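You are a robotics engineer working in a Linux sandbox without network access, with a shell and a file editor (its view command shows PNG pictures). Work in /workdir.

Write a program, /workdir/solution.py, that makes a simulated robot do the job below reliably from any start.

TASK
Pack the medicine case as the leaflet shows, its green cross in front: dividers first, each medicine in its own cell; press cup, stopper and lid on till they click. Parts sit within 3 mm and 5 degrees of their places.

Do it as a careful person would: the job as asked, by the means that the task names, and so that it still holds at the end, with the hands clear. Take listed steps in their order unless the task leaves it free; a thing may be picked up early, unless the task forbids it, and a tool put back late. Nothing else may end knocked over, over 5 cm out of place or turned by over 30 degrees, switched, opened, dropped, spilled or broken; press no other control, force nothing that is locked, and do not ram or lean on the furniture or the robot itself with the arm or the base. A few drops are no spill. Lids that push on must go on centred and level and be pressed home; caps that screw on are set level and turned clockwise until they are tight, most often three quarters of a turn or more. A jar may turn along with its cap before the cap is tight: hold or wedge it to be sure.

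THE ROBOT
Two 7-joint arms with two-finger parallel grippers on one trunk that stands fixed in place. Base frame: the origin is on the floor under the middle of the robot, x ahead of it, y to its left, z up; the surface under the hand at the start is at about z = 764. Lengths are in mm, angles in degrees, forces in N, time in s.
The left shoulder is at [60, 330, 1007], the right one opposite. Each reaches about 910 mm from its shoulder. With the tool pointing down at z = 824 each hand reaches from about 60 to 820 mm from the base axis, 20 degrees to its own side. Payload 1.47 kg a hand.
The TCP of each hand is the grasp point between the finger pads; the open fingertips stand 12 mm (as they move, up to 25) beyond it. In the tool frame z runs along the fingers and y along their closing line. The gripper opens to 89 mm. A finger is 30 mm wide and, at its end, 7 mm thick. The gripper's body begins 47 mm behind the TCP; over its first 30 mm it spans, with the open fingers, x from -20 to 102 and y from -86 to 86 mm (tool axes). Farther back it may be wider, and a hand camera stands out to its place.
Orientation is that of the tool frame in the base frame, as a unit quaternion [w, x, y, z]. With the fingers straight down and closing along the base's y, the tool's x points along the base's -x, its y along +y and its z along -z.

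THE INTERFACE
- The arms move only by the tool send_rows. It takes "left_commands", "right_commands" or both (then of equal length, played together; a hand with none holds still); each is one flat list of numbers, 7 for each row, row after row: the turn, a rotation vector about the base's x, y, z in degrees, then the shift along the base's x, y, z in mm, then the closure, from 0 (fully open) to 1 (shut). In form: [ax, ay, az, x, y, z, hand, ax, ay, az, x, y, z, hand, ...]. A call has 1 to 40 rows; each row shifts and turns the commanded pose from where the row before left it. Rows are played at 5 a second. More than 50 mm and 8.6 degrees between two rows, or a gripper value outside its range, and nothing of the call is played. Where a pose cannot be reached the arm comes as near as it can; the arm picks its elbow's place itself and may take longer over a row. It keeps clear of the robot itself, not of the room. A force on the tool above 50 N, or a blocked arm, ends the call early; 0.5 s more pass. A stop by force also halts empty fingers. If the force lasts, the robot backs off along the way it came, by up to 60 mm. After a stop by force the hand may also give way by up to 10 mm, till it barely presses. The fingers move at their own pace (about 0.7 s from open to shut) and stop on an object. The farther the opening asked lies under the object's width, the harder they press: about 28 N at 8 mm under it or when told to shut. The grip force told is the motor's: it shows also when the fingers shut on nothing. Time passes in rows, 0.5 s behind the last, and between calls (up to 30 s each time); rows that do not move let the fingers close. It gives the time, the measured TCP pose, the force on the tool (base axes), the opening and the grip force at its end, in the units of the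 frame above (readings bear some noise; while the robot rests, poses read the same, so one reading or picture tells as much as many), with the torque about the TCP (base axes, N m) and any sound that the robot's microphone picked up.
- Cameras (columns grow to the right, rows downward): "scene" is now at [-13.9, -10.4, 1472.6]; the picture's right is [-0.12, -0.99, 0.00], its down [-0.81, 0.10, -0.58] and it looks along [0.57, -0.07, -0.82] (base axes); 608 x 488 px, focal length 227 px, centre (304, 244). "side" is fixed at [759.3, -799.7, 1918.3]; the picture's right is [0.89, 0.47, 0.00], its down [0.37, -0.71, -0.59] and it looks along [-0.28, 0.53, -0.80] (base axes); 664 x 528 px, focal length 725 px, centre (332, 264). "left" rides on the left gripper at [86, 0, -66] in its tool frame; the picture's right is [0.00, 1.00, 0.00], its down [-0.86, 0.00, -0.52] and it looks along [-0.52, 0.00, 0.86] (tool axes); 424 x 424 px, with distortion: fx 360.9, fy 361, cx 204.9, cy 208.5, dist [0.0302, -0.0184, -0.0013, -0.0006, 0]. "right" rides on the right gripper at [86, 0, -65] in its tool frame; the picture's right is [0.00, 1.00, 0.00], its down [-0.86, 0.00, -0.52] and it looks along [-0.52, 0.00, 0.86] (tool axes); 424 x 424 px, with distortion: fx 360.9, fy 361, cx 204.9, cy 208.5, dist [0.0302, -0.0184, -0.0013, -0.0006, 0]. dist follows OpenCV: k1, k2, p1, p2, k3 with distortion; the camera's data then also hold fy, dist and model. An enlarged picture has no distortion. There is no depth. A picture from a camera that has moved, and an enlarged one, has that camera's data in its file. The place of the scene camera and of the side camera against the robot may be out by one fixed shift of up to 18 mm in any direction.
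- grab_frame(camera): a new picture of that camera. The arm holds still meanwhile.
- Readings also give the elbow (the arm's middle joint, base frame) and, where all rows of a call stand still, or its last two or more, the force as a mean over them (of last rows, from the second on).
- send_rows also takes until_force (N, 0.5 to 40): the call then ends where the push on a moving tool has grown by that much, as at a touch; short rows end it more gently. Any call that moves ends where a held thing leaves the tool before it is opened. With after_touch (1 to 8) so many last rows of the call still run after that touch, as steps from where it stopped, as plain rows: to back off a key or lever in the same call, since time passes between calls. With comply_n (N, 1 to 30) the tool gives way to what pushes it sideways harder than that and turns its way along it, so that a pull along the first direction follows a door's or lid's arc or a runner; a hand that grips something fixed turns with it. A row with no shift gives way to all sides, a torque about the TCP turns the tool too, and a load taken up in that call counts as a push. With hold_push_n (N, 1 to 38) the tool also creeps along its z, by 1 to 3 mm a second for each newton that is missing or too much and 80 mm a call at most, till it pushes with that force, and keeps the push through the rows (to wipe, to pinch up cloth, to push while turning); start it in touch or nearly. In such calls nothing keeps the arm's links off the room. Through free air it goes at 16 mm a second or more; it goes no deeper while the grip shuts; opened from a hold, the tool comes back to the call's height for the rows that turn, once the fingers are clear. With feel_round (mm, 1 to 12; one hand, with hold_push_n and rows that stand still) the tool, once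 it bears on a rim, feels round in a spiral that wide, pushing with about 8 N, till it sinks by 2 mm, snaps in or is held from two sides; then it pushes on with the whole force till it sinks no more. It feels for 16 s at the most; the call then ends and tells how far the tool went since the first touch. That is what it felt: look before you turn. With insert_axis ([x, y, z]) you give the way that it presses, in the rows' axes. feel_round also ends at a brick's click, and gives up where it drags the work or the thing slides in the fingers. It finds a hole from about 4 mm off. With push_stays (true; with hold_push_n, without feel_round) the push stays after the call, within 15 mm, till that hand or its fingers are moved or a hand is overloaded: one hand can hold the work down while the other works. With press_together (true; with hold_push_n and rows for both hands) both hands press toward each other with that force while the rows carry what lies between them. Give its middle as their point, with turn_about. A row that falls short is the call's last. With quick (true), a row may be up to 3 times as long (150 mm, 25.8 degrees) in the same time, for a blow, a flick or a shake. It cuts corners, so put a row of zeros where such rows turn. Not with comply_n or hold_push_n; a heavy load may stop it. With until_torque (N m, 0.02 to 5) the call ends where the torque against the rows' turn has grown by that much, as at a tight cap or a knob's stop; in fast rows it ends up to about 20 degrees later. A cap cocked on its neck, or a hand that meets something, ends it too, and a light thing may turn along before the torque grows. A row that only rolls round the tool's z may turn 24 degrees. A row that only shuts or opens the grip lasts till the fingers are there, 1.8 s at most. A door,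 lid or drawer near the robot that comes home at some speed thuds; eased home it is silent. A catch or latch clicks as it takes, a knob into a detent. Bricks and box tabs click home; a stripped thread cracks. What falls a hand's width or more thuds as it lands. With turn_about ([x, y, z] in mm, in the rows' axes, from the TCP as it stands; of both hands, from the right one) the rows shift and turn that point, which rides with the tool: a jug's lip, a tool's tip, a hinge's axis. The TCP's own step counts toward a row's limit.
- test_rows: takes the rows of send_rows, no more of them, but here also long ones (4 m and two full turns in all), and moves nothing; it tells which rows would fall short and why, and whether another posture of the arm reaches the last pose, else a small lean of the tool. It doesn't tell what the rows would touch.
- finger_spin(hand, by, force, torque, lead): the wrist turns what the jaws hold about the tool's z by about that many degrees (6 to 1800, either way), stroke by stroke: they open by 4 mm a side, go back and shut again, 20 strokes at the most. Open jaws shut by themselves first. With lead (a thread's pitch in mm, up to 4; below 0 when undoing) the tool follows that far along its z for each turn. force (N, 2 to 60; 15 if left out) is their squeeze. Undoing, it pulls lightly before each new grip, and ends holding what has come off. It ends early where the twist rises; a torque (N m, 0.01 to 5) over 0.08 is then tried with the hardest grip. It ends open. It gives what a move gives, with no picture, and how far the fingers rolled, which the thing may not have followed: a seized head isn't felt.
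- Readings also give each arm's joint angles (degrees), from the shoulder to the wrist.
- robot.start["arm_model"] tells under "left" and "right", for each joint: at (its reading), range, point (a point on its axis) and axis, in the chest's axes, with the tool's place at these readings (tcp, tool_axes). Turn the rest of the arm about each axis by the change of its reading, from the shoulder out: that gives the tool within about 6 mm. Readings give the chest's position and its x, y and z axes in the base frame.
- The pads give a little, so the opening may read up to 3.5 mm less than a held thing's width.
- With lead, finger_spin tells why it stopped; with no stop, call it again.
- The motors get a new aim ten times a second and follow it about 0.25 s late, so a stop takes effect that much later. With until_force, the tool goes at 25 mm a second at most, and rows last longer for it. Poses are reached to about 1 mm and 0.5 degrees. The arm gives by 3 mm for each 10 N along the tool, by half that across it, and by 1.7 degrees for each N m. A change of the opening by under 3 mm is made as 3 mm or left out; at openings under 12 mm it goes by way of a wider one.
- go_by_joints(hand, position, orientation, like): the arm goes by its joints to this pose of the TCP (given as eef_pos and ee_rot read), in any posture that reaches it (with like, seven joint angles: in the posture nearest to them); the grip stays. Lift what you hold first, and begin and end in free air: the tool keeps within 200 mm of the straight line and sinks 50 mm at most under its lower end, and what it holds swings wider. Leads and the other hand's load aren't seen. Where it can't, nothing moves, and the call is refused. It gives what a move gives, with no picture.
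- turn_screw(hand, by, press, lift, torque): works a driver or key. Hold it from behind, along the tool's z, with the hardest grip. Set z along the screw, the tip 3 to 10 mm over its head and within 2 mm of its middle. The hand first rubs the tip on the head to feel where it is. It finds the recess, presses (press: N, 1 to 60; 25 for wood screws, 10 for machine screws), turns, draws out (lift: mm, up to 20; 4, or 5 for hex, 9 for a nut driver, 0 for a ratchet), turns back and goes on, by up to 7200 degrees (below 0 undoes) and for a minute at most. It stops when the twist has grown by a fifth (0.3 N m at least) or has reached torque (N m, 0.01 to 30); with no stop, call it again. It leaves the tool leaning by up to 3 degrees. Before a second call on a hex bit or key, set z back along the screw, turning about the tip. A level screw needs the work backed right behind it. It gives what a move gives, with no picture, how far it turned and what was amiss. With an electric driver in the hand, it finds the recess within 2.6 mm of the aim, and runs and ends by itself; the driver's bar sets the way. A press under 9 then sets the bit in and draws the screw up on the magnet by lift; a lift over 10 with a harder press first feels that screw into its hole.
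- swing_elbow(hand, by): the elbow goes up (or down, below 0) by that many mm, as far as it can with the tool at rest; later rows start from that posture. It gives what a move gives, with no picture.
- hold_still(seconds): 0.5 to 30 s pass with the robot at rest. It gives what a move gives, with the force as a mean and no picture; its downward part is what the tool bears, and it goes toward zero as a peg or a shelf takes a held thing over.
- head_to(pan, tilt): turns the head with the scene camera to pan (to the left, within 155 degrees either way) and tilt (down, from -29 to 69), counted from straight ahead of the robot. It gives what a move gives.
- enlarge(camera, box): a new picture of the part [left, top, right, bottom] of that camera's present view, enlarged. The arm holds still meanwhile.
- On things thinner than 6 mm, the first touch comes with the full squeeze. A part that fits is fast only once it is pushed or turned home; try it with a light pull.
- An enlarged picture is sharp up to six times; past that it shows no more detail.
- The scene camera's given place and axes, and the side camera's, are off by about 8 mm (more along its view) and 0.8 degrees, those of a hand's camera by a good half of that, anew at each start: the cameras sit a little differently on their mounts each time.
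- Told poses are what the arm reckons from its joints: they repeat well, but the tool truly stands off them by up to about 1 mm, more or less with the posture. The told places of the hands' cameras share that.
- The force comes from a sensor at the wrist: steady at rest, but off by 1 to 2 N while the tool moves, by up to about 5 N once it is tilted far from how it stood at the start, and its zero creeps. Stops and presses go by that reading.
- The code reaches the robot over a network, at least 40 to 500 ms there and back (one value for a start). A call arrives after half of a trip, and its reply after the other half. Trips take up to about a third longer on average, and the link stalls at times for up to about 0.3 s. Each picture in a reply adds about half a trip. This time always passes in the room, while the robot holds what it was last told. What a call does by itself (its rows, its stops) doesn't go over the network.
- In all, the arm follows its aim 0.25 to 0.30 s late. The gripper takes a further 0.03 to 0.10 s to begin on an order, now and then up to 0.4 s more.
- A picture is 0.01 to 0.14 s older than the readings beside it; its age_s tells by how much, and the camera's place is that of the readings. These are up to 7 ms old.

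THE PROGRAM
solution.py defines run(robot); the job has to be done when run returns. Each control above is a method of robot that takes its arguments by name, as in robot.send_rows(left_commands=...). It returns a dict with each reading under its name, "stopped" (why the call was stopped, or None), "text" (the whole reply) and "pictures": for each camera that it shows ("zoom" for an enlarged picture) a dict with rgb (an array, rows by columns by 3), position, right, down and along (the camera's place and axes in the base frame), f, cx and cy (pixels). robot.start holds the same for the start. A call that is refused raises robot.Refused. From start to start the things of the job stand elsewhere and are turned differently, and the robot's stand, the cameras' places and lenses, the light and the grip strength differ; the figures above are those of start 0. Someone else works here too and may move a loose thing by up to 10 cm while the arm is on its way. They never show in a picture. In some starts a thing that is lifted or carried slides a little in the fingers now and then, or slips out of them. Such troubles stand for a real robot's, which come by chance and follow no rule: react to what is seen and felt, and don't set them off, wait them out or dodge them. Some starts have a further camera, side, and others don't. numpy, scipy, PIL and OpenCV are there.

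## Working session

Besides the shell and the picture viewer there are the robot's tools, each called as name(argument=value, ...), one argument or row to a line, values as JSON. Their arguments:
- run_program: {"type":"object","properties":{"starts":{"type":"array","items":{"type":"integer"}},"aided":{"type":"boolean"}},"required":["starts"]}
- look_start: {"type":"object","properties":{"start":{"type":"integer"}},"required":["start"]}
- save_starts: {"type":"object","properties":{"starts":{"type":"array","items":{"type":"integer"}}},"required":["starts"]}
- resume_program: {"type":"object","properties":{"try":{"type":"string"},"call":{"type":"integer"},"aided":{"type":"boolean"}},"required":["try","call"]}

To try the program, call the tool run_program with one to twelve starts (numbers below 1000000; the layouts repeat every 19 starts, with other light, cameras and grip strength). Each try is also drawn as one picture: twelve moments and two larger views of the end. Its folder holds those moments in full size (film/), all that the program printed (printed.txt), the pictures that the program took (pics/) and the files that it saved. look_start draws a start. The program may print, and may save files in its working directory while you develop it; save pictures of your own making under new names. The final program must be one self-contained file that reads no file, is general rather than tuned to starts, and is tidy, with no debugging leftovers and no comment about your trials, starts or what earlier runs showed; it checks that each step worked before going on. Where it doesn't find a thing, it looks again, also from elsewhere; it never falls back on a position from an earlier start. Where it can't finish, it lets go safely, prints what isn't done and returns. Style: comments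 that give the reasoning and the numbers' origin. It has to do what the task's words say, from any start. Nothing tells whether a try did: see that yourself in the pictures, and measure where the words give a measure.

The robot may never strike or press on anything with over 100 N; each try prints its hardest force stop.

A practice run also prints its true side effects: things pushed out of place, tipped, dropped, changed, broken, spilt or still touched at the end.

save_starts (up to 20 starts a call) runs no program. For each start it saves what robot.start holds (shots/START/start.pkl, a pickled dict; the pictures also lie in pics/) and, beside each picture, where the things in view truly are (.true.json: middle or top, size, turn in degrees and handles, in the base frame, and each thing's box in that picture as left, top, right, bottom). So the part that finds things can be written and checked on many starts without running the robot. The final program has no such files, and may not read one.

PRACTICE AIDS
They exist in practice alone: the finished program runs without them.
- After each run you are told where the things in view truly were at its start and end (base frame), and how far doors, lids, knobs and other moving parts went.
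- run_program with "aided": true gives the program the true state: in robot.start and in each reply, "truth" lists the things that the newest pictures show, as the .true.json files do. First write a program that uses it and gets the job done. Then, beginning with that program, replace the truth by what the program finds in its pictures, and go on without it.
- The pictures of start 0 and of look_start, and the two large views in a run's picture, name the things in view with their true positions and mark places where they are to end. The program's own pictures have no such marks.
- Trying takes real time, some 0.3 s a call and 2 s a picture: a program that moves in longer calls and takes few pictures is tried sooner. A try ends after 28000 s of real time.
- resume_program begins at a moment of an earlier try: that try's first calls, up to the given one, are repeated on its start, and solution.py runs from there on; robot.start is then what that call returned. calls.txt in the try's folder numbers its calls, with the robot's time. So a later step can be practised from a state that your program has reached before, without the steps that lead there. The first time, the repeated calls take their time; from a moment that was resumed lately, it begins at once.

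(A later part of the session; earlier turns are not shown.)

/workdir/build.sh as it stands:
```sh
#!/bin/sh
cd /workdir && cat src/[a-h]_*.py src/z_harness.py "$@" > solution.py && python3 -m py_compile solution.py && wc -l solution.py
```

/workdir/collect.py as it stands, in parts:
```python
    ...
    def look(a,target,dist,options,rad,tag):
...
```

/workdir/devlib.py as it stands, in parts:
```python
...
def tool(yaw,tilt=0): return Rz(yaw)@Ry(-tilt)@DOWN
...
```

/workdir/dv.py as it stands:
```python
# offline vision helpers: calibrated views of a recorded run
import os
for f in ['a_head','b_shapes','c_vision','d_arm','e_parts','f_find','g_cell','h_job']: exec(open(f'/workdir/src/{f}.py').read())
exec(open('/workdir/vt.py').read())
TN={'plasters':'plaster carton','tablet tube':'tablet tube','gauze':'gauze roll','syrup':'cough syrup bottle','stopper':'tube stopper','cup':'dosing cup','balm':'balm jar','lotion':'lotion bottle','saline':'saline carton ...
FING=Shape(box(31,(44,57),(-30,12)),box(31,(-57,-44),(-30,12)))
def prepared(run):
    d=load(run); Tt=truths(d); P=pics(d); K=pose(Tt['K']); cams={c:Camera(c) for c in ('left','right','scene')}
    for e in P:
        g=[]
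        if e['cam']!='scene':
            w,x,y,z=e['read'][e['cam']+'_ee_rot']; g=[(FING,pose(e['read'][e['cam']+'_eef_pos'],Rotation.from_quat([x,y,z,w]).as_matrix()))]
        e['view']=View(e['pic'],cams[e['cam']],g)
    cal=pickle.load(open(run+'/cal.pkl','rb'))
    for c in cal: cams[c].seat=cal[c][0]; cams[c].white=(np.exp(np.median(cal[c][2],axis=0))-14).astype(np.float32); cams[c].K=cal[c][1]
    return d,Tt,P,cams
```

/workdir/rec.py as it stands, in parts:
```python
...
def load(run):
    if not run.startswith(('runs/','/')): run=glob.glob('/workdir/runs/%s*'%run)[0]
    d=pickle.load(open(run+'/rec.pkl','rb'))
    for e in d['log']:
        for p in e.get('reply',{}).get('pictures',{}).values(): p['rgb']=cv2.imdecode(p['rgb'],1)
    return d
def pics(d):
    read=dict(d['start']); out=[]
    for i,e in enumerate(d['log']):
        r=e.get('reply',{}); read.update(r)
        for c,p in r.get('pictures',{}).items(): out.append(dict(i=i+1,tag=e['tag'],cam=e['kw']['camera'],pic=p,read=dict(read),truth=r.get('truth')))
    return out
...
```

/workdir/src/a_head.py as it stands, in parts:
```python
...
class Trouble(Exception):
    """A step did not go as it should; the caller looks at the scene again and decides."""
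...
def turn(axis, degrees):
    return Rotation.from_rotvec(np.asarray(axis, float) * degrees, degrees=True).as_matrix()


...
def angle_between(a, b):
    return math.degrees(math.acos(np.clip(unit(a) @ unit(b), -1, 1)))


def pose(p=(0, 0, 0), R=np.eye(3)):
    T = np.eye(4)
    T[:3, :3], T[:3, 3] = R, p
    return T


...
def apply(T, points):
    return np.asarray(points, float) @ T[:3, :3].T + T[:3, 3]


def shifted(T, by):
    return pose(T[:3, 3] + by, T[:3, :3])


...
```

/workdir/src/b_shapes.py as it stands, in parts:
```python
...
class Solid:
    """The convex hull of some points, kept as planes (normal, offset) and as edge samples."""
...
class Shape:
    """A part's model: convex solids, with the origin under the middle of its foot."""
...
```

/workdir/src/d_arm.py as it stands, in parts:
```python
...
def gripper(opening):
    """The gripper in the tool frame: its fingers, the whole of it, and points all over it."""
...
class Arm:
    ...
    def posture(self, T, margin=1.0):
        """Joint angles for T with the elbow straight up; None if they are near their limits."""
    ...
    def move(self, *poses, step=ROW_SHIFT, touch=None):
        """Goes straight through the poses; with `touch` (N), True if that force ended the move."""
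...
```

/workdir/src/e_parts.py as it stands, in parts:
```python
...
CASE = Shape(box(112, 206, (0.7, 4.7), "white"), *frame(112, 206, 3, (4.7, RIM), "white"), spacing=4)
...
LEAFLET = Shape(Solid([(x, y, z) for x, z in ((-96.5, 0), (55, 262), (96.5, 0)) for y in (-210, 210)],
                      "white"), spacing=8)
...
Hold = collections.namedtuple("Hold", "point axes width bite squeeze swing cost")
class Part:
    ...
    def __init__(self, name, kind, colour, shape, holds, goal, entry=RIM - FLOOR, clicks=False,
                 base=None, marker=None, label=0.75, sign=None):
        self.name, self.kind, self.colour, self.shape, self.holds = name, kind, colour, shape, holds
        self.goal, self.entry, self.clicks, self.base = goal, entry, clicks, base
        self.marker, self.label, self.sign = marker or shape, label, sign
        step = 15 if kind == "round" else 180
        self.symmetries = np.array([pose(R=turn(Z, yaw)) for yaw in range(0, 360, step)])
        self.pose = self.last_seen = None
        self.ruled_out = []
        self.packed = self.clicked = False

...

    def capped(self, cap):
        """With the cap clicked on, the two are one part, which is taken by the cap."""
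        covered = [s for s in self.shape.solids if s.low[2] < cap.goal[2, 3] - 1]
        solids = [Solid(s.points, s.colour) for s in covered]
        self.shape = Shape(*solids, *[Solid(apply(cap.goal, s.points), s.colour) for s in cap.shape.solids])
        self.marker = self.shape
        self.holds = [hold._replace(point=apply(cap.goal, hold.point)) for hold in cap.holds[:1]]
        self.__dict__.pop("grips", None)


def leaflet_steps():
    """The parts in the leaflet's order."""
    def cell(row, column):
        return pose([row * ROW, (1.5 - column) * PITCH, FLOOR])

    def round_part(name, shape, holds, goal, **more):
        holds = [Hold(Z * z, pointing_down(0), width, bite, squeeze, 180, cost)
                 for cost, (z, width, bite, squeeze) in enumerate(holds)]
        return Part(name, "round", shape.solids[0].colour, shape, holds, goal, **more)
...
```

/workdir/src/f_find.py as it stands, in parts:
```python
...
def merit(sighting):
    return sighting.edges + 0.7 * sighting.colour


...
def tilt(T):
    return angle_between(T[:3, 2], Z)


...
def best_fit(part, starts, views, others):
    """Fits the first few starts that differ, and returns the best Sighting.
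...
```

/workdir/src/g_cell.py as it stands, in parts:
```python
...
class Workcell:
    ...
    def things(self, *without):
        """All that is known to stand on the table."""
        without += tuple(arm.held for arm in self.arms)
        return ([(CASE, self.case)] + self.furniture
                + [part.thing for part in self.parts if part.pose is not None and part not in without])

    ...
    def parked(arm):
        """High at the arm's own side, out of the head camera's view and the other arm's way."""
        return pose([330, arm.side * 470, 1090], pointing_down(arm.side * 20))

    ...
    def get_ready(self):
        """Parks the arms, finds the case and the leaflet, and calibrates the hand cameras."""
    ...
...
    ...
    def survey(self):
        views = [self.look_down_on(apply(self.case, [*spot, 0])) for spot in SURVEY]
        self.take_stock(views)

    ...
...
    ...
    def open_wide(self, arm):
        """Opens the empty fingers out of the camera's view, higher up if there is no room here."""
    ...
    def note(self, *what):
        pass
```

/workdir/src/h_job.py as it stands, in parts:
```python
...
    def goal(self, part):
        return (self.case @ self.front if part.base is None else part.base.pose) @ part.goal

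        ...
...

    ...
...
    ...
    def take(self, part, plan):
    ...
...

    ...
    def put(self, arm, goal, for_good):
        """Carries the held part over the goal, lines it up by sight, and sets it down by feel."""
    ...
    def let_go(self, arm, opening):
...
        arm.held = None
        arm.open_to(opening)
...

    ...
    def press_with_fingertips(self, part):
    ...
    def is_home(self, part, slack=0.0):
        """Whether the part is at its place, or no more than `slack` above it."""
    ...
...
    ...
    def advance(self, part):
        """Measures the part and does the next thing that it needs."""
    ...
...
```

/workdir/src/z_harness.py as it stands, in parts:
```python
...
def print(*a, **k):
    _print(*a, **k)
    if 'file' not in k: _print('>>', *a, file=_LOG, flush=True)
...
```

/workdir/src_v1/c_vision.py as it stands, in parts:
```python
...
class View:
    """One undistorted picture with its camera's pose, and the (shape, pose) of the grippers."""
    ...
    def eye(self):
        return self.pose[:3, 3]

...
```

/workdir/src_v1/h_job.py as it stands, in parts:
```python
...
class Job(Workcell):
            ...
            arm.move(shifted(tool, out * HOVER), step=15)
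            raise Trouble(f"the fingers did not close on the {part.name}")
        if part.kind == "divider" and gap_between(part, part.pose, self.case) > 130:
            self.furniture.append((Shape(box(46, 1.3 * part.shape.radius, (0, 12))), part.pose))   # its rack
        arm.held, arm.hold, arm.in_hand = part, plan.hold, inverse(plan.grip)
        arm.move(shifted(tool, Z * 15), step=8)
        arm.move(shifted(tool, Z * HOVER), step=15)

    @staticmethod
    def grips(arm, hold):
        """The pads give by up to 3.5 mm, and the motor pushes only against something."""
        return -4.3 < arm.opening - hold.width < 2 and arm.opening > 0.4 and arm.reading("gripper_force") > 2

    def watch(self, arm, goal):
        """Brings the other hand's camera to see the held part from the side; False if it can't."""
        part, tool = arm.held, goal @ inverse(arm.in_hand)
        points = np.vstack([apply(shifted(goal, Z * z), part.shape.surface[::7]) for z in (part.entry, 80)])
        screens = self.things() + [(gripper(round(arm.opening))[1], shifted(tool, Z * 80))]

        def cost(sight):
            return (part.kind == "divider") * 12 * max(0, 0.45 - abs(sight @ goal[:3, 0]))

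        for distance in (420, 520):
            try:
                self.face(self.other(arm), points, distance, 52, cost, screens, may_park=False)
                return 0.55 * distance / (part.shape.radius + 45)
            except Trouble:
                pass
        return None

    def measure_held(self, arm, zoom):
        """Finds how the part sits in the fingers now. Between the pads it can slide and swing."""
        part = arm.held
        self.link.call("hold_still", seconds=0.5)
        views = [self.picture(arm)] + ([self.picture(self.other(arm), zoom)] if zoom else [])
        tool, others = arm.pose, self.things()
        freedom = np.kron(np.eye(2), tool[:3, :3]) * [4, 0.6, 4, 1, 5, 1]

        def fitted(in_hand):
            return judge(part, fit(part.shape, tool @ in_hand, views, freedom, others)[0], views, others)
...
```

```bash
s=s.replace('''            count = math.ceil(max(np.linalg.norm(step[:3]) / 35, np.abs(b - a).max() / 7, 0.001))
''','''            pace = 22 if arm.held else 35       # mm a row: a load is carried more gently
            count = math.ceil(max(np.linalg.norm(step[:3]) / pace, np.abs(b - a).max() / 7, 0.001))
''')
s=s.replace('''        heights = self.case[2, 3] + np.array([150, 190, 240, 310])
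        for height in heights:
            yield [arm.aim, raised(arm.aim, height), raised(goal, height), goal]
        for height in heights[1:]:
''','''        heights = self.case[2, 3] + np.array([105, 130, 155, 180, 205, 240, 310])
        for height in heights[0 if arm.held else 2:]:
            if height > min(arm.aim[2, 3], goal[2, 3]):
                yield [arm.aim, raised(arm.aim, height), raised(goal, height), goal]
        for height in heights[-3:]:
''')
s=s.replace('''                    for first in range(0, len(way), 14):
                        arm.move(*way[first:first + 14])
''','''                    for first in range(0, len(way), 18):
                        arm.move(*way[first:first + 18])
''')
a=s.index('    # ---- finding the parts')
s=s[:a]+'''    def follow_case(self, views, more=()):
        """The case has some 3 mm of play, which is also how thick its walls are: try all round."""
        others = self.things()[1:] + list(more)
        fits = [fit(CASE, shifted(self.case, by), views, free(2.5, 0.7, 0, 0.6), others)
                for by in (0 * X, 3 * X, -3 * X, 3 * Y, -3 * Y)]
        T, edges = max(fits, key=lambda item: item[1])
        if edges > 0.6:
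            for part in self.parts:     # what is in it has come along
                if part.packed and part.pose is not None:
                    part.pose = T @ inverse(self.case) @ part.pose
            self.case = T

    # ---- finding the parts

    def in_case(self, point):
        return (np.abs(apply(inverse(self.case), point)[:2]) < CASE.points.max(0)[:2] + 14).all()

    def levels(self, point):
        """The heights at which something may rest there: on the table, the board, or other things."""
        heights = [-BOARD_STEP, -BOARD_STEP / 2, 0]
        if self.in_case(point):
            heights = [FLOOR, 15, 26, 38, 48, 58, 68]
        elif clearance(np.array([[*point[:2], self.case[2, 3] + 6]]), self.furniture, 30) < 30:
            heights += [6, RACK]
        return self.case[2, 3] + np.array(heights)

    def take_stock(self, views, wanted=None):
        """Looks for the loose parts in these views: the missing ones, and any that has been moved.

        Known things are blanked out, so the order runs from the plainest to those that a piece of
        another part could pass for. For the `wanted` part, a faint likeness is worth a closer look.
        """
        loose = [p for p in self.parts if not p.packed and all(p is not a.held for a in self.arms)]
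        for part in sorted(loose, key=lambda p: (p.colour == "white", -p.shape.radius)):
            others, least, reach = self.things(part), 0.45 if part is wanted else 0.68, np.inf
            if part.pose is not None:
                old = judge(part, part.pose, views, others)
                if old.seen > 0.9 and old.colour < 0.15 and old.edges < 0.35:
                    part.pose = None
                else:
                    least, reach = max(1.0, merit(old) + 0.1), 130      # things get moved by 100 mm
            known = [t for t in self.things() if t[0] is not CASE or part.colour == "white"]
            spots, found = list(part.ruled_out), []
            for view in views:
                for near in blobs(part, view, known, self.case[2, 3] + 0.8 * part.marker.middle[2]):
                    if (all(np.linalg.norm((near - spot)[:2]) > 20 for spot in spots)
                            and (part.pose is None or np.linalg.norm(near - part.last_seen) < reach)
                            and CLUTTER.distance(near) > 0 and near[0] > 150):
                        spots.append(near)
                        found += guesses(part, near, 20, views, others, self.levels(near), False)[:1]
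            starts = [T for score, T in sorted(found, key=lambda item: -item[0]) if score > 0.25]
            sightings = [best_fit(part, [T], views, others) for T in starts[:4]]
            # What only one view shows is less sure: pale patches pass for the white parts.
            best = max((s for s in sightings if not overlaps(part, s.pose, others)),
                       key=lambda s: merit(s) + 0.1 * min(s.seen, 2), default=None)
            if best and merit(best) > least:
                self.note("stock", part, best)
                part.pose = best.pose
                part.last_seen = apply(best.pose, part.shape.middle)

    def survey(self):
        views = [self.look_down_on(apply(self.case, [*spot, 0])) for spot in SURVEY]
        self.take_stock(views)

    def search(self, part):
        """Looks for a missing part, from where it was last seen outward."""
        last = self.case[:3, 3] if part.last_seen is None else part.last_seen
        spots = [last] + [apply(self.case, [*spot, 0]) for spot in SURVEY + WIDER]
        views = []
        for spot in sorted(spots, key=lambda spot: np.linalg.norm((spot - last)[:2])):
            try:
                views.append(self.look_down_on(spot))
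            except Trouble:
                continue
            self.take_stock(views[-3:], part)
            if part.pose is not None:
                return
        part.ruled_out = []
        raise Trouble(f"the {part.name} was not found")

    def look_round(self, points, distance, count, screens, cost=lambda sight: 0, zoom=1.0):
        """Views of the points from `count` different sides, by the nearer hand."""
        arm, views = self.arms_by_distance(points.mean(0))[0], []

        def costs(sight):
            return cost(sight) + sum(max(0, 50 - angle_between(sight, v.pose[:3, 2])) for v in views) / 10

        self.open_wide(arm)
        for _ in range(count):
            self.face(arm, points, distance, 33, costs, screens)
            views.append(self.picture(arm, zoom))
        return views

    def measure(self, part):
        """Measures a part from two sides, close by. False if it isn't where it was thought to be."""
        def edge_on(sight):
            return (part.kind == "divider") * 6 * max(0, 0.35 - abs(sight @ part.pose[:3, 0]))

        near = apply(part.pose, part.marker.middle)
        views = self.look_round(apply(part.pose, part.shape.surface[::7]), 200 + 1.1 * part.shape.radius,
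                                2, self.things(part), edge_on)
        if self.in_case(near):
            self.follow_case(views)
        others = self.things(part)
        best = best_fit(part, [part.pose], views, others)
        if merit(best) < 1.0 or tilt(best.pose) > 0.01:
            starts = guesses(part, near, 15, views, others, self.levels(near), True)
            best = best_fit(part, [best.pose] + [T for _, T in starts], views, others)
        there = (merit(best) > 0.72 and not overlaps(part, best.pose, others)
                 and all(judge(part, best.pose, [v], others).edges > 0.3 for v in views))
        self.note("measure", part, best, there)
        if there:
            part.pose = right_way_up(part, best.pose, views, others)
            part.last_seen, part.ruled_out = apply(part.pose, part.shape.middle), []
            if tilt(part.pose) != tilt(best.pose): self.note("flipped", part, tilt(part.pose))
        else:
            part.pose = None
            part.ruled_out.append(near)
        self.take_stock(views)
        return there

    def open_wide(self, arm):
        """Opens the empty fingers out of the camera's view, higher up if there is no room here."""
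        for rise in (0, 30, 60) * (arm.asked < FULL_OPENING - 1):
            T = shifted(arm.aim, Z * rise)
            joints = arm.posture(T, margin=0)
            if joints is not None and self.room(arm, T, joints, self.obstacles(), FULL_OPENING) > 8:
                if rise:
                    arm.move(T)
                return arm.open_to(FULL_OPENING)

    def locate(self, part):
        for _ in range(6):
            if part.pose is None:
                self.search(part)
            if self.measure(part):
                return
        raise Trouble(f"the {part.name} could not be measured")

    def note(self, *what):
        pass
'''
s=s.replace('''        arm = self.arms_by_distance(point)[0]
        self.face(arm, point[None], 400, 10)
''','''        arm = self.arms_by_distance(point)[0]
        self.open_wide(arm)
        self.face(arm, point[None], 400, 10)
''')
open(p,'w').write(s)
p='src/e_parts.py'; s=open(p).read()
s=s.replace('''BOARD_STEP = 8.0                    # the case stands on a board this thick, on the table
''','''BOARD_STEP = 8.0                    # the case stands on a board this thick, on the table
RACK = 12.0                         # the dividers stand in racks this high
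''')
open(p,'w').write(s)
E
cat > src/h_job.py <<'E'


# ------------------------------------------------------------------------- choosing the grip

HOVER = 45.0                # takes the fingertips clear of any part that they held
APART = 170.0               # from so far back along its tool, a hand comes to the other one

# A tool pose at a part: its cost, the pose, the part's pose (as turned) and the fingers' opening.
Stance = collections.namedtuple("Stance", "cost tool at opening")
# How to move a part: the arm, its hold, its Stance for taking, and where the part is to go.
Plan = collections.namedtuple("Plan", "cost arm hold take goal")


def way_out(tool):
    """Upward, as nearly as the fingers can go without moving sideways against the part."""
    return unit(Z - tool[:3, 1] * tool[2, 1])


def lean_cost(tools):
    """A tool works best pointing down and closing level; past 76 and 46 degrees it is no use."""
    lean = np.degrees(np.arccos(np.clip(-tools[..., 2, 2], -1, 1)))
    slope = np.degrees(np.arcsin(np.clip(np.abs(tools[..., 2, 1]), 0, 1)))
    return np.where((lean < 76) & (slope < 46), (lean / 22) ** 1.5 + (slope / 10) ** 2, np.inf)


def alike(part, T):
    """The poses that the part's symmetry makes the same as T."""
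    if part.kind == "round" and tilt(T) > 0.5:      # so that at one of them the fingers close level
        T = T @ pose(R=turn(Z, heading(T[2, :2])))
    return T @ part.symmetries


def resting(part, R, spot):
    """The part turned by R, with its middle over the spot and its lowest point as high as that."""
    middle = R @ part.shape.middle
    return pose(spot - [middle[0], middle[1], (part.shape.points @ R[2]).min()], R)


class Planner(Workcell):

    def goal(self, part):
        return (self.case @ self.front if part.base is None else part.base.pose) @ part.goal

    def stance(self, arm, part, T, hold, grip, obstacles, bound=np.inf, lift=HOVER):
        """The best Stance, if one costs less than `bound`, to have the part at T in this grip."""
        ats = alike(part, T)
        costs, best = lean_cost(ats @ grip), None
        for k in np.argsort(costs):
            if costs[k] >= bound:
                break
            tool = ats[k] @ grip
            above = shifted(tool, way_out(tool) * lift)
            joints = arm.posture(tool)
            if joints is None:
                continue
            cost = costs[k] + (joints[6] / 150) ** 4 + max(0, arm.stretch(above) - 600) / 60
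            if cost >= bound or arm.posture(above) is None:
                continue
            # The fingers open 9 mm a side where they can, else 4.5; while the opening is small,
            # their tips stand lower.
            for extra, penalty in ((18, 0), (9, 1)):
                opening, room = min(max(hold.width + extra, 14), FULL_OPENING), 6
                for rise, width in ((0, hold.width), (0, opening), (20, opening), (40, opening)):
                    if room > 1.2 and cost + penalty + 0.5 * (6 - room) < bound:
                        T = shifted(tool, way_out(tool) * rise)
                        room = self.room(arm, T, joints, obstacles, width, room)
                if room > 1.2 and cost + penalty + 0.5 * (6 - room) < bound:
                    best = Stance(cost + penalty + 0.5 * (6 - room), tool, ats[k], opening)
                    bound = best.cost
        return best

    def plans(self, part, T, goals, arms):
        """For each goal that the part can be brought to from T, the best Plan; None is mid-air."""
        obstacles, ats = self.obstacles(part), alike(part, T)
        ways = [(hold.cost + 3 * (arm is not arms[0]), arm, hold, grip)
                for arm in arms for hold, grip in part.grips]
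        floor = np.array([cost + lean_cost(ats @ grip).min() for cost, _, _, grip in ways])

        @functools.lru_cache(maxsize=None)
        def take(k):
            return self.stance(ways[k][1], part, T, *ways[k][2:], obstacles)

        for goal in goals:
            best, bound = None, np.inf
            least = floor + [0 if goal is None else lean_cost(alike(part, goal) @ w[3]).min() for w in ways]
            for k in np.argsort(least):
                if least[k] >= bound:
                    break
                if take(k):
                    cost, arm, hold, grip = ways[k]
                    cost += take(k).cost
                    if goal is not None:
                        put = self.stance(arm, part, goal, hold, grip, obstacles, bound - cost, lift=100)
                        cost += put.cost if put else np.inf
                    if cost < bound:
                        best, bound = Plan(cost, arm, hold, take(k), goal), cost
            if best:
                yield best

    def free_spots(self, part, near):
        """Points on the board with room round them, the nearest first."""
        things = self.things(part)
        spots = [apply(self.case, [x, y, 0]) for x in range(-70, 190, 35) for y in range(-375, 380, 50)]
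        spots = [p for p in spots if clearance(p[None] + Z * 10, things, 150) > part.shape.radius + 15]
        return sorted(spots, key=lambda p: np.linalg.norm(p - near))

    def ways_home(self, part):
        """Plans that bring the part to its place, or else into a better pose for that, best first."""
        near = apply(part.pose, part.shape.middle)
        arms, spots = self.arms_by_distance(near), self.free_spots(part, near)[:14]
        direct = list(self.plans(part, part.pose, [self.goal(part)], arms))
        yield from (plan for plan in direct if plan.cost < 9 or tilt(part.pose) < 45)
        if part.kind != "divider":
            yield from self.plans(part, part.pose, [pose(spot) for spot in spots], arms)
        yield from direct
        if part.kind in ("round", "carton"):
            sides = [turn(Z, yaw) @ turn(axis, 90) for axis in (Y, X) for yaw in range(0, 360, 45)]
            lying = [resting(part, R, spot) for spot in spots[::3] for R in sides]
            for plan in self.plans(part, part.pose, lying, arms):
                spot = np.r_[apply(plan.goal, part.shape.middle)[:2], self.case[2, 3]]
                if any(self.plans(part, plan.goal, [pose(spot)], arms)):
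                    yield plan
        yield from self.plans(part, part.pose, [None], arms)

    def meeting(self, giver):
        """Where one hand shall offer its part to the other: its pose, and the other's hold and grip."""
        part, taker, obstacles = giver.held, self.other(giver), self.obstacles()
        hand = [(gripper(round(giver.opening + 18))[1], inverse(giver.in_hand))]
        grips, options = [], []
        for hold, grip in part.grips:
            put = self.stance(taker, part, self.goal(part), hold, grip, obstacles, lift=100)
            grips += [(put.cost + hold.cost, hold, g) for g in part.symmetries @ grip if put and all(
                clearance(apply(g @ pose(-Z * back), gripper(round(width))[2]), hand, 9) > 8
                for back, width in ((0, hold.width + 18), (HOVER, FULL_OPENING)))]
        # Each hand leans in from its own side, above a free spot.
        spots = self.free_spots(part, np.array([450, 0, 0]))[:12:4]
        for (k, spot), height, yaw, lean, roll in itertools.product(
                enumerate(spots), (130, 190), (-30, 0, 30), (35, 45, 55), range(0, 360, 30)):
            offer = pose(spot + Z * height, pointing_down(taker.side * 90 + yaw, lean) @ turn(Z, roll))
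            for cost, hold, grip in grips:
                tool = offer @ giver.in_hand @ grip
                options.append((cost + k + height / 60 + angle_between(tool[:3, 2], giver.side * Y - Z) / 10,
                                offer, tool, hold, grip))
        for _, offer, tool, hold, grip in sorted(options, key=lambda item: item[0])[:400]:
            far = tool @ pose(-Z * APART)
            poses = ((giver, offer), (giver, offer @ pose(-Z * APART)), (taker, tool), (taker, far))
            joints = [arm.posture(T) for arm, T in poses]
            if (all(j is not None for j in joints)
                    and all(self.room(arm, T, j, obstacles, enough=25) >= 25 for (arm, T), j in zip(poses, joints))
                    and self.room(taker, far, joints[3], [giver.body(joints[0])], FULL_OPENING, 25) >= 25):
                return offer, hold, grip
        raise Trouble(f"the {part.name} can't be handed over")


# ---------------------------------------------------------------------------------- the job

NEAR_ENOUGH, STRAIGHT_ENOUGH = 1.9, 3.0     # of the 3 mm and 5 degrees; the rest is for measuring
FIRMEST_IN_GRIP = 27.0                      # under a harder push a part slides between the pads
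HARDEST_PUSH = 46.5                         # push fits take up to 45 N; at 50 N the robot stops


class Job(Planner):

    # ---- taking

    def close_on(self, arm, part, hold, stance):
        """Goes in from where the hand hovers and closes the fingers; backs out if that goes wrong."""
        hover = arm.aim
        arm.open_to(stance.opening)
        met = arm.move(stance.tool, step=5, touch=5)
        if not met:
            if hold.bite < 0:
                arm.move(stance.tool @ pose(Z * 6), step=1, touch=2.5)
            arm.open_to(hold.width - hold.squeeze)
        self.note("closed", part, met, arm.opening, float(arm.reading("gripper_force")), difference(arm.pose, stance.tool))
        if met or not arm.grips(hold):
            arm.open_to(stance.opening)
            arm.move(hover, step=15)
            raise Trouble(f"the fingers did not get hold of the {part.name}")
        arm.held, arm.hold, arm.in_hand = part, hold, inverse(arm.aim) @ stance.at

    def take(self, part, plan):
        arm, tool = plan.arm, plan.take.tool
        self.open_wide(arm)
        self.travel(arm, shifted(tool, way_out(tool) * HOVER))
        # A last look from just above: someone may have moved it.
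        view, others = self.picture(arm), self.things(part)
        seen = judge(part, fit(part.shape, part.pose, [view], free(3, 0.5, 0, 1), others)[0], [view], others)
        self.note("hover", part, seen)
        if merit(seen) < 0.55 or gap_between(part, seen.pose, part.pose) > 3:
            raise Trouble(f"the {part.name} is not where it was")
        self.close_on(arm, part, plan.hold, plan.take)
        if part.kind == "divider" and tilt(part.pose) < 5 and not self.in_case(part.pose[:3, 3]):
            self.furniture.append((Shape(box(40, 1.3 * part.shape.radius, (0, RACK))), part.pose))
        arm.move(shifted(tool, Z * 8), shifted(tool, Z * 16), shifted(tool, Z * HOVER), step=15)

    def hand_over(self, giver):
        """Passes the held part to the other hand, and returns that arm."""
        part, taker = giver.held, self.other(giver)
        offer, hold, grip = self.meeting(giver)
        self.travel(giver, offer)
        self.open_wide(taker)
        self.travel(taker, offer @ giver.in_hand @ grip @ pose(-Z * APART), may_park=False)
        far = taker.aim
        try:
            self.measure_held(giver, zoom=1)
            at = giver.pose @ giver.in_hand
            taker.move(at @ grip @ pose(-Z * HOVER), step=20)
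            at = fit(part.shape, at, [self.picture(taker)], free(1.5, 1.5, 0.5, 0.5), self.things())[0]
            self.close_on(taker, part, hold, Stance(0, at @ grip, at, hold.width + 18))
        except Trouble:
            taker.move(far, step=20)
            raise
        giver.held = None
        giver.open_to(giver.hold.width + 18)
        giver.move(giver.aim @ pose(-Z * 20), giver.aim @ pose(-Z * APART), step=20)
        self.travel(giver, self.parked(giver), may_park=False)
        return taker

    # ---- placing

    def watch(self, arm, goal):
        """Brings the other hand's camera to see the held part from the side; returns its zoom."""
        part, tool = arm.held, goal @ inverse(arm.in_hand)
        points = np.vstack([apply(shifted(goal, Z * z), part.shape.surface[::7]) for z in (part.entry, 80)])
        screens = self.things() + [(gripper(round(arm.opening))[1], shifted(tool, Z * 80))]

        def edge_on(sight):
            return (part.kind == "divider") * 12 * max(0, 0.45 - abs(sight @ goal[:3, 0]))

        self.open_wide(self.other(arm))
        for distance in (420, 520):
            try:
                self.face(self.other(arm), points, distance, 52, edge_on, screens, may_park=False)
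                return 0.55 * distance / (part.shape.radius + 45)
            except Trouble:
                pass
        return None

    def both_views(self, arm, zoom):
        return [self.picture(arm)] + ([self.picture(self.other(arm), zoom)] if zoom else [])

    def measure_held(self, arm, zoom):
        """Finds how the part sits in the fingers now. Between the pads it can slide and swing."""
        part, views = arm.held, self.both_views(arm, zoom)
        tool, others = arm.pose, self.things()
        freedom = np.kron(np.eye(2), tool[:3, :3]) * [4, 0.6, 4, 1, 5, 1]

        def fitted(in_hand):
            return judge(part, fit(part.shape, tool @ in_hand, views, freedom, others)[0], views, others)

        best = fitted(arm.in_hand)
        slid = difference(inverse(tool) @ best.pose, arm.in_hand)
        if best.edges < 0.5 or np.abs(slid).max() > 2.5:
            pivot = pose(apply(arm.in_hand, arm.hold.point))
            for x, z, swing in itertools.product((-6, 0, 6), (0, 7), (-24, -12, 0, 12, 24)):
                start = nudged(pivot, np.array([x, 0, z, 0, swing, 0])) @ inverse(pivot) @ arm.in_hand
                best = max(best, fitted(start), key=merit)
        self.note("held", part, best, difference(inverse(tool) @ best.pose, arm.in_hand))
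        if merit(best) < 0.55 or not arm.grips(arm.hold):
            raise Trouble(f"the {part.name} is not to be seen in the fingers")
        arm.in_hand = inverse(tool) @ best.pose
        return views

    def line_up(self, arm, zoom, put, turned):
        """The tool's pose that sets the held part down truly; `turned` is None for a free spot.

        What the part goes onto is refitted in the same views, so that the arms' errors cancel.
        """
        part, views = arm.held, self.measure_held(arm, zoom)
        if turned is None:
            return put.at @ inverse(arm.in_hand)
        held = [(part.shape, arm.pose @ arm.in_hand)]
        self.follow_case(views, held)
        if part.base:
            others = self.things(part.base) + held
            part.base.pose = fit(*part.base.thing, views, free(2, 0.3, 0, 0), others)[0]
        return self.goal(part) @ turned @ inverse(arm.in_hand)

    def put(self, arm, goal, for_good):
        """Carries the held part over the goal, lines it up by sight, and sets it down by feel."""
        part = arm.held
        put = self.stance(arm, part, goal, arm.hold, inverse(arm.in_hand), self.obstacles(), lift=100)
        if put is None:
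            raise Trouble(f"the {part.name} can't be set down the way it is held")
        turned, entry = (inverse(goal) @ put.at, part.entry + 4) if for_good else (None, 8)
        high = next((z for z in range(30, 100, 10) if clearance(
            apply(shifted(put.at, Z * z), part.shape.surface), self.obstacles(), 20) >= 20), 100)
        self.travel(arm, shifted(put.tool, Z * high))
        zoom = self.watch(arm, put.at)
        tool = self.line_up(arm, zoom, put, turned)
        joints = arm.posture(tool, margin=0.3)
        if joints is None or self.room(arm, tool, joints, self.obstacles(), put.opening) < 0.5:
            raise Trouble(f"the {part.name} has slid too far in the fingers")
        if arm.move(shifted(tool, Z * high), shifted(tool, Z * entry), step=5, touch=4):
            arm.move(shifted(tool, Z * high), step=15)
            raise Trouble(f"the {part.name} met something on its way down")
        sounds = len(self.link.sounds)
        for _ in range(5):
            tool = self.line_up(arm, zoom, put, turned)
            arm.move(shifted(tool, Z * entry))
            unloaded = arm.force[2]
            arm.move(*[shifted(tool, Z * z) for z in (5, 4, 3, 2, 1, 0, -1, -2, -3)], step=2.5, touch=4)
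            short = arm.pose[2, 3] - tool[2, 3]
            self.note("down", part, short, arm.force - [0, 0, unloaded], difference(arm.pose, tool))
            if short < (5 if part.clicks and for_good else 2):
                break
            arm.move(shifted(tool, Z * entry), step=10)
        else:
            arm.move(shifted(tool, Z * high), step=15)
            raise Trouble(f"the {part.name} does not go in")
        if part.clicks and for_good:
            part.clicked = self.press(arm, unloaded, FIRMEST_IN_GRIP, tool[2, 3] - 4, sounds)
        part.pose = tool @ arm.in_hand
        self.let_go(arm, put.opening)
        if for_good:
            self.open_wide(arm)
            self.inspect([part], self.both_views(arm, zoom))

    def let_go(self, arm, opening):
        arm.held.last_seen = apply(arm.held.pose, arm.held.shape.middle)
        arm.held = None
        arm.open_to(opening)
        arm.move(shifted(arm.aim, way_out(arm.aim) * HOVER), step=10)

    # ---- pressing home

    def press(self, arm, unloaded, most, lowest, sounds):
        """Pushes down harder and harder, up to `most` N or down to `lowest`; True once it clicks.

        Under the push the arm gives by 0.3 to 1 mm a newton, and not only upward: left alone it
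        would drag the part sideways. So each step allows for what the arm gave at the last.
        """
        at, push = arm.aim, 0.0
        for _ in range(14):
            if len(self.link.sounds) > sounds or push > most - 1 or at[2, 3] < lowest:
                break
            given = difference(arm.pose, arm.aim)
            if push < 3:
                aim = shifted(arm.aim, -Z * 2.5)
            else:
                aim = nudged(at, -given * min(2 * push, push + 8, most) / push)
            arm.move(aim, aim, step=2)
            at, push = pose([*at[:2, 3], arm.pose[2, 3]], at[:3, :3]), arm.force[2] - unloaded
            self.note("press", None, round(push, 1), round(at[2, 3] - lowest - 4, 1), difference(arm.pose, at), arm.force[:2], self.link.sounds[sounds:])
        arm.move(at, step=3)
        return any("thud" not in sound for sound in self.link.sounds[sounds:])

    def press_with_fingertips(self, part):
        top = apply(part.pose, Z * part.shape.points[:, 2].max())
        for arm in self.arms_by_distance(top):
            options = [pose(top + Z * fingertip(0), pointing_down(yaw)) for yaw in range(0, 360, 90)]
            for tool in sorted(options, key=lambda T: np.linalg.norm(difference(T, arm.aim)[3:])):
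                joints = arm.posture(shifted(tool, Z * 25), margin=0.6)
                if joints is None or self.room(arm, tool, joints, self.obstacles(part), 1) < 2:
                    continue
                self.travel(arm, shifted(tool, Z * 25))
                arm.open_to(0)
                unloaded, sounds = arm.force[2], len(self.link.sounds)
                if arm.move(shifted(tool, Z * -4), step=2, touch=4):
                    part.clicked = self.press(arm, unloaded, HARDEST_PUSH, tool[2, 3] - 8, sounds)
                return arm.move(shifted(tool, Z * 25), step=10)
        raise Trouble(f"the {part.name} is out of reach for pressing")

    # ---- checking

    def is_home(self, part, slack=0.0):
        """Whether the part is at its place, or no more than `slack` above it."""
        goal = self.goal(part)
        off = apply(part.pose, part.shape.middle) - apply(goal, part.shape.middle)
        self.note("off", part, off, turn_between(part, part.pose, goal))
        off[2] -= np.clip(off[2], 0, slack)
        # What sits in slots or has clicked on is held true, and only has to be at the right one.
        allowed = [2.5, 2.5, 1.3] if part.kind == "divider" or part.clicks else [1, 1, 1.5]
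        return (np.linalg.norm(off / allowed) < NEAR_ENOUGH
                and turn_between(part, part.pose, goal) < STRAIGHT_ENOUGH + slack)

    def settle(self, part):
        """Notes whether the part, as just measured, is packed."""
        part.packed = self.is_home(part) and (part.clicked or not part.clicks)
        if part.packed and part.base:
            part.base.capped(part)
            part.pose = None

    def inspect(self, parts, views):
        """Checks parts that should be at their places; what isn't surely so gets a closer look."""
        self.follow_case(views)
        for part in parts:
            if part.base:
                part.base.pose = fit(*part.base.thing, views, free(2, 0.3, 0, 0), self.things(part.base))[0]
            seen = best_fit(part, [part.pose], views, self.things(part))
            self.note("inspect", part, seen)
            part.packed = False
            if merit(seen) > 0.75:
                part.pose = seen.pose
                self.settle(part)

    # ---- trouble

    def set_aside(self, arm):
        """Sets the held part down by feel, as it is held: on a free spot if there is a way to one."""
        part = arm.held
        R = (arm.aim @ arm.in_hand)[:3, :3]
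        for spot in self.free_spots(part, arm.aim[:3, 3])[:8]:
            above = resting(part, R, spot + Z * 40) @ inverse(arm.in_hand)
            joints = arm.posture(above)
            if joints is not None and self.room(arm, above, joints, self.obstacles()) >= CLEAR:
                with contextlib.suppress(Trouble):
                    self.travel(arm, above)
                    break
        lowest = apply(arm.aim @ arm.in_hand, part.shape.points)[:, 2].min()
        arm.move(shifted(arm.aim, Z * (self.case[2, 3] - BOARD_STEP - 4 - lowest)), step=3, touch=4)
        part.pose = arm.pose @ arm.in_hand
        self.let_go(arm, arm.hold.width + 12)

    def recover(self):
        """Frees the hands after trouble. What has slipped out is looked for under the hand."""
        for arm in self.arms:
            if arm.held and arm.grips(arm.hold):
                with contextlib.suppress(Trouble):
                    self.set_aside(arm)
            if arm.held:
                part, arm.held = arm.held, None
                part.pose, part.last_seen = None, apply(arm.pose @ arm.in_hand, part.shape.middle)
                arm.open_to(arm.hold.width + 12)
                with contextlib.suppress(Trouble):
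                    arm.move(shifted(arm.aim, Z * HOVER), step=15)

    def make_room(self, part):
        """Moves the nearest loose part away from one that the fingers can't get at."""
        def gap(other):
            return clearance(apply(other.pose, other.shape.surface), [part.thing], 100)

        loose = [p for p in self.parts if p is not part and p.pose is not None and not p.packed
                 and p.kind in ("round", "carton") and gap(p) < 100]
        for other in sorted(loose, key=gap)[:2]:
            self.locate(other)
            spots = [pose(spot) for spot in self.free_spots(other, other.last_seen)
                     if np.linalg.norm(spot - part.last_seen) > 180]
            for plan in self.plans(other, other.pose, spots[:14], self.arms_by_distance(other.last_seen)):
                self.take(other, plan)
                return self.put(plan.arm, plan.goal, for_good=False)
        raise Trouble(f"there is no way to take the {part.name}")

    # ---- the steps

    def advance(self, part):
        """Measures the part and does the next thing that it needs."""
        self.locate(part)
        self.settle(part)
        if part.packed:
            return
        if part.clicks and not part.clicked and self.is_home(part, slack=5):
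            return self.press_with_fingertips(part)
        part.clicked = False
        plan = next(self.ways_home(part), None)
        if plan is None:
            return self.make_room(part)
        goal = self.goal(part)
        for_good = plan.goal is None or np.allclose(plan.goal, goal)
        self.note("plan", part, plan.arm.name, round(plan.cost, 1), plan.hold.width, for_good, plan.goal is None,
                  round(angle_between(plan.take.tool[:3, 2], -Z)))
        self.take(part, plan)
        if plan.goal is None:
            self.put(self.hand_over(plan.arm), goal, for_good)
        else:
            self.put(plan.arm, plan.goal, for_good)

    def see_to(self, part):
        """Works on the part until it is packed; standing it up and a slip take two rounds each."""
        for _ in range(10):
            if part.packed:
                return
            try:
                self.advance(part)
            except Trouble as trouble:
                print(f"{part.name}: {trouble}")
                self.recover()
        if not part.packed:
            raise Trouble(f"the {part.name} could not be packed")

    def pack(self):
        self.get_ready()
        self.survey()
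        *contents, lid = self.parts
        medicines = [part for part in contents if part.kind != "divider" and not part.clicks]
        for _ in range(4):
            for part in contents:
                self.see_to(part)
            # Later work may have shifted what was packed before, and the lid will hide it.
            top = apply(self.case, CASE.points + Z * 30)
            self.inspect(medicines, self.look_round(top, 340, 3, (), zoom=1.25))
            if all(part.packed for part in contents):
                return self.see_to(lid)
        raise Trouble("the medicines do not stay at their places")

    def stand_clear(self):
        self.recover()
        for arm in self.arms:
            with contextlib.suppress(Trouble):
                self.travel(arm, self.parked(arm))


def run(robot):
    job = Job(robot)
    try:
        job.pack()
        print("The case is packed and shut.")
    except Trouble as trouble:
        print(f"Stopped: {trouble}. Not done:", ", ".join(p.name for p in job.parts if not p.packed))
    if job.case is not None:
        job.stand_clear()
E
sed -i 's/^import collections$/import collections\nimport contextlib/' src/a_head.py
cat > src/z_harness.py <<'E'


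# ---- development harness: records every call for offline replay
import pickle as _pickle, time as _time, traceback as _tb
np.set_printoptions(precision=1, suppress=True, linewidth=200)
_run = run
_LOG = open('log.txt', 'w')
class _Rec:
    def __init__(s, robot):
        s.r = robot; s.Refused = robot.Refused; s.start = robot.start; s.log = []; s.tag = ''; s.snaps = []; s.truth = {}
    def __getattr__(s, name):
        def f(**kw):
            t0 = _time.time()
            try: rep = getattr(s.r, name)(**kw)
            except s.Refused as e:
                s.log.append(dict(call=name, kw=kw, refused=str(e), tag=s.tag)); raise
            keep = dict(rep); keep.pop('text', None)
            keep['pictures'] = {c: dict(p, rgb=cv2.imencode('.png', p['rgb'], [cv2.IMWRITE_PNG_COMPRESSION, 1])[1]) for c, p in rep.get('pictures', {}).items()}
            s.log.append(dict(call=name, kw=kw, reply=keep, tag=s.tag, wall=_time.time() - t0))
            if rep.get('stopped') and 'as much as' not in rep['stopped']: print('  [c%d stopped] %s' % (len(s.log), rep['stopped'][:90]), file=_LOG)
            if rep.get('heard'): print('  [c%d heard] %s' % (len(s.log), rep['heard']), file=_LOG)
            return rep
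        return f
def _fmt(x):
    if isinstance(x, Sighting): return 'at %s tilt %.1f e%.2f c%.2f s%.1f' % (x.pose[:3, 3], tilt(x.pose), x.edges, x.colour, x.seen)
    if isinstance(x, float): return '%.1f' % x
    return str(x)
def _note(self, what, part, *more):
    rec = self.link.robot; rec.tag = what + ' ' + (part.name if part else '')
    print('c%d t%.0f %s %s' % (len(rec.log), self.link.readings['t'], rec.tag, ' '.join(map(_fmt, more))), file=_LOG, flush=True)
    rec.snaps.append(dict(i=len(rec.log), tag=rec.tag, case=self.case, front=self.front, furniture=[(s.points, T) for s, T in self.furniture],
        parts={p.name: (p.pose, p.packed, p.clicked, p.last_seen, list(p.ruled_out)) for p in self.parts},
        arms=[(a.camera.seat, a.camera.offset, a.camera.white, a.aim, a.asked, a.held and a.held.name, a.hold and tuple(a.hold), a.in_hand) for a in self.arms]))
Workcell.note = _note
_print = print
def print(*a, **k):
    _print(*a, **k)
    if 'file' not in k: _print('>>', *a, file=_LOG, flush=True)
def run(robot):
    rec = _Rec(robot); t0 = _time.time()
    try: _run(rec)
    except Exception: print(_tb.format_exc()[-900:])
    finally:
        _pickle.dump(dict(start=rec.start, log=rec.log, snaps=rec.snaps), open('rec.pkl', 'wb'))
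        print('wall %.0f s, cpu %.0f s, %d calls, %d pictures' % (_time.time() - t0, _time.process_time(), len(rec.log), sum(len(e.get('reply', {}).get('pictures', {})) for e in rec.log)))
        _LOG.close()
E
./build.sh; python3 -m pyflakes solution.py 2>&1 | head
```

```text
2000 solution.py
python3.13: No module named pyflakes
```

```bash
cd /workdir && python3 - <<'E'
p='src/e_parts.py'; s=open(p).read()
a=s.index('    def capped(self, cap):'); b=s.index('def leaflet_steps')
s=s[:a]+'''    def join(self, cap):
        """With the cap clicked on the two are one part, which is known and taken by the cap."""
        below = [Solid(s.points, s.colour) for s in self.shape.solids if s.low[2] < cap.goal[2, 3] - 1]
        self.marker = Shape(*[Solid(apply(cap.goal, s.points), s.colour) for s in cap.shape.solids])
        self.shape, self.colour, self.label = Shape(*below, *self.marker.solids), cap.colour, 0
        self.holds = [hold._replace(point=apply(cap.goal, hold.point)) for hold in cap.holds[:1]]
        self.__dict__.pop("grips", None)
        self.packed, cap.packed, cap.pose = False, True, None


'''+s[b:]
s=s.replace("self.packed = self.clicked = False","self.packed = self.clicked = self.pressed = False")
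open(p,'w').write(s)
p='src/h_job.py'; s=open(p).read()
s=s.replace('''        self.let_go(arm, put.opening)
        if for_good:
            self.open_wide(arm)
            self.inspect([part], self.both_views(arm, zoom))
''','''        self.let_go(arm, put.opening)
        if for_good:
            self.open_wide(arm)
            self.inspect([self.joined(part)], self.both_views(arm, zoom))
''')
s=s.replace('''                return arm.move(shifted(tool, Z * 25), step=10)
''','''                part.pressed = True
                arm.move(shifted(tool, Z * 25), step=10)
                return self.joined(part)
''')
a=s.index('    def settle(self, part):'); b=s.index('    # ---- trouble')
s=s[:a]+'''    @staticmethod
    def joined(part):
        """The part, or once it has clicked onto a bottle, that bottle with it."""
        if part.clicked and part.base:
            part.base.join(part)
            return part.base
        return part

    def settle(self, part):
        """Notes whether the part, as just measured, is packed."""
        part.packed = self.is_home(part) and (part.clicked or not part.clicks)

    def inspect(self, parts, views):
        """Checks parts that should be at their places; what isn't surely so gets a closer look."""
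        self.follow_case(views)
        for part in parts:
            seen = best_fit(part, [part.pose], views, self.things(part))
            self.note("inspect", part, seen)
            part.packed = False
            if merit(seen) > 0.75:
                part.pose = seen.pose
                self.settle(part)

'''+s[b:]
s=s.replace('''        if part.clicks and not part.clicked and self.is_home(part, slack=5):
            return self.press_with_fingertips(part)
        part.clicked = False
''','''        if part.clicks and not part.pressed and self.is_home(part, slack=5):
            return self.press_with_fingertips(part)
        part.clicked = part.pressed = False
''')
a=s.index('    def see_to(self, part):'); b=s.index('    def stand_clear')
s=s[:a]+'''    def review(self):
        """Later work may have shifted the medicines, and the lid will hide them: checks them all."""
        medicines = [p for p in self.parts if p.kind != "divider" and not p.clicks]
        self.inspect(medicines, self.look_round(apply(self.case, CASE.points + Z * 30), 340, 3, (), zoom=1.25))
        return all(part.packed for part in medicines)

    def pack(self):
        """Works on the first part that isn't packed, round after round, until none is left."""
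        self.get_ready()
        self.survey()
        rounds, reviewed = collections.Counter(), False
        while part := next((p for p in self.parts if not p.packed), None):
            rounds[part] += 1
            if rounds[part] > MOST_ROUNDS:
                raise Trouble(f"the {part.name} could not be packed")
            try:
                if part.kind == "lid" and not reviewed:
                    reviewed = self.review()
                else:
                    self.advance(part)
            except Trouble as trouble:
                print(f"{part.name}: {trouble}")
                self.recover()

'''+s[b:]
s=s.replace('''HARDEST_PUSH = 46.5 ''','''MOST_ROUNDS = 12                            # for one part; a slip and standing it up take three
HARDEST_PUSH = 46.5 ''')
open(p,'w').write(s)
E
./build.sh
cat > off.py <<'E'
# offline: a Job without a robot
exec(open('/workdir/dv.py').read())
import json
class NoRobot:
    Refused=KeyError
def blank(k):
    r=NoRobot(); r.start=pickle.load(open(f'/workdir/shots/{k}/start.pkl','rb')); J=Job(r); J.front=np.eye(4)
    T={}; shorts={}
    for f in glob.glob(f'/workdir/shots/{k}/**/*.true.json',recursive=True):
        j=json.load(open(f)); j=j['things'] if isinstance(j,dict) and 'things' in j else j
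        for t in j:
            T[t['name']]=t
    K=np.array(T['long divider']['centre'])-[105,290,17]; J.case=pose(K); J.T=T
    J.furniture=[(LEAFLET,pose(K+[360,0,-8]))]
    for p in J.parts:
        if 'short' in p.name: p.pose=pose(K+[-60+45*(int(p.name[-1])-1),210,0])
        elif p.name=='lid': p.pose=pose(K+[155,0,0])
        elif TN[p.name] in T:
            t=T[TN[p.name]]; R=turn(Z,t['yaw']+90)
            if t.get('tilt',0)>60: R=turn(Z,t['yaw'])@turn(Y,90)
            p.pose=pose(np.array(t['centre'])-R@p.shape.middle,R)
        if p.pose is not None: p.last_seen=apply(p.pose,p.shape.middle)
    for a in J.arms:
        a.aim=J.parked(a); J.link.readings[a.name+'_joint angles']=a.posture(a.aim)
    return J
def fill(J,name):
    for p in J.parts:
        if p.name==name: return p
        p.pose=J.goal(p); p.packed=True
def show(J,p,pl):
    if pl is None: return 'NONE'
    kind='hand over' if pl.goal is None else 'direct' if np.allclose(pl.goal,J.goal(p)) else 'stand' if tilt(pl.goal)<5 else 'lay'
    return '%s %s cost %.1f w%.0f z%.0f lean %.0f'%(kind,pl.arm.name,pl.cost,pl.hold.width,pl.hold.point[2],angle_between(pl.take.tool[:3,2],-Z))
def at_snap(run,i):
    """the Job as it was at the last note before call i, with new code"""
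    d=load(run) if isinstance(run,str) else run; r=NoRobot(); r.start=d['start']; J=Job(r); s=[s for s in d['snaps'] if s['i']<=i][-1]
    J.case,J.front=s['case'],s['front']; J.furniture=[(LEAFLET if k==0 else Shape(Solid(pts)),T) for k,(pts,T) in enumerate(s['furniture'])]
    P={p.name:p for p in J.parts}
    for n in ('stopper','cup'):
        if s['parts'][n][1]: P[n].base.join(P[n])
    for n,v in s['parts'].items(): P[n].pose,P[n].packed,P[n].clicked,P[n].last_seen,P[n].ruled_out=v
    for a,v in zip(J.arms,s['arms']):
        a.camera.seat,a.camera.offset,a.camera.white,a.aim,a.asked,h,hold,a.in_hand=v; a.held=P.get(h); a.hold=hold and Hold(*hold)
    for e in d['log'][:i]: J.link.readings.update(e.get('reply',{}))
    J.P=P; J.d=d; J.pics=[e for e in pics(d) if e['cam']!='scene']; return J
def view_of(J,e):
    g=[]
    for a in J.arms:
        n=a.name; w,x,y,z=e['read'][n+'_ee_rot']; g.append((gripper(round(e['read'][n+'_gripper_width']))[n!=e['cam']],a.camera.offset@pose(e['read'][n+'_eef_pos'],Rotation.from_quat([x,y,z,w]).as_matrix())))
    return View(e['pic'],J.arms[e['cam']=='right'].camera,g)
def last_views(J,i,n=2): return [view_of(J,e) for e in [e for e in J.pics if e['i']<=i][-n:]]
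E
cat > t20.py <<'E'
exec(open('off.py').read())
for k in range(19):
    J=blank(k); out=[]
    for p in J.parts:
        if p.pose is None: out.append(p.name+' ?'); p.pose=J.goal(p); continue
        t0=time.time(); pl=next(J.ways_home(p),None); dt=time.time()-t0
        if pl is None or pl.cost>5 or dt>3 or not np.allclose(pl.goal,J.goal(p)): out.append('%s: %s %.0fs'%(p.name,show(J,p,pl),dt))
        p.pose=J.goal(p); p.packed=True
    print(k,' | '.join(out),flush=True)
E
timeout 570 python3 t20.py
```

```text
2002 solution.py
0 tablet tube: lay right cost 4.6 w36 z49 lean 15 7s | lotion: stand right cost 8.8 w40 z41 lean 20 6s
1 
2 
3 
4 
5 lotion: stand right cost 8.5 w40 z41 lean 30 2s
6 lotion: stand right cost 7.5 w40 z41 lean 30 2s
7 
8 
9 syrup: stand right cost 7.9 w40 z40 lean 40 2s
10 eye drops: stand right cost 10.0 w35 z34 lean 30 2s
11 
12 cup: direct right cost 14.1 w30 z18 lean 60 3s
13 
14 eye drops: stand right cost 8.9 w35 z34 lean 30 3s
15 cup: direct right cost 5.8 w30 z18 lean 30 0s
16 lotion: stand right cost 7.4 w40 z41 lean 30 1s | lid: direct left cost 5.5 w79 z78 lean 30 0s
17 lotion: stand right cost 7.9 w40 z41 lean 40 2s
18 
```

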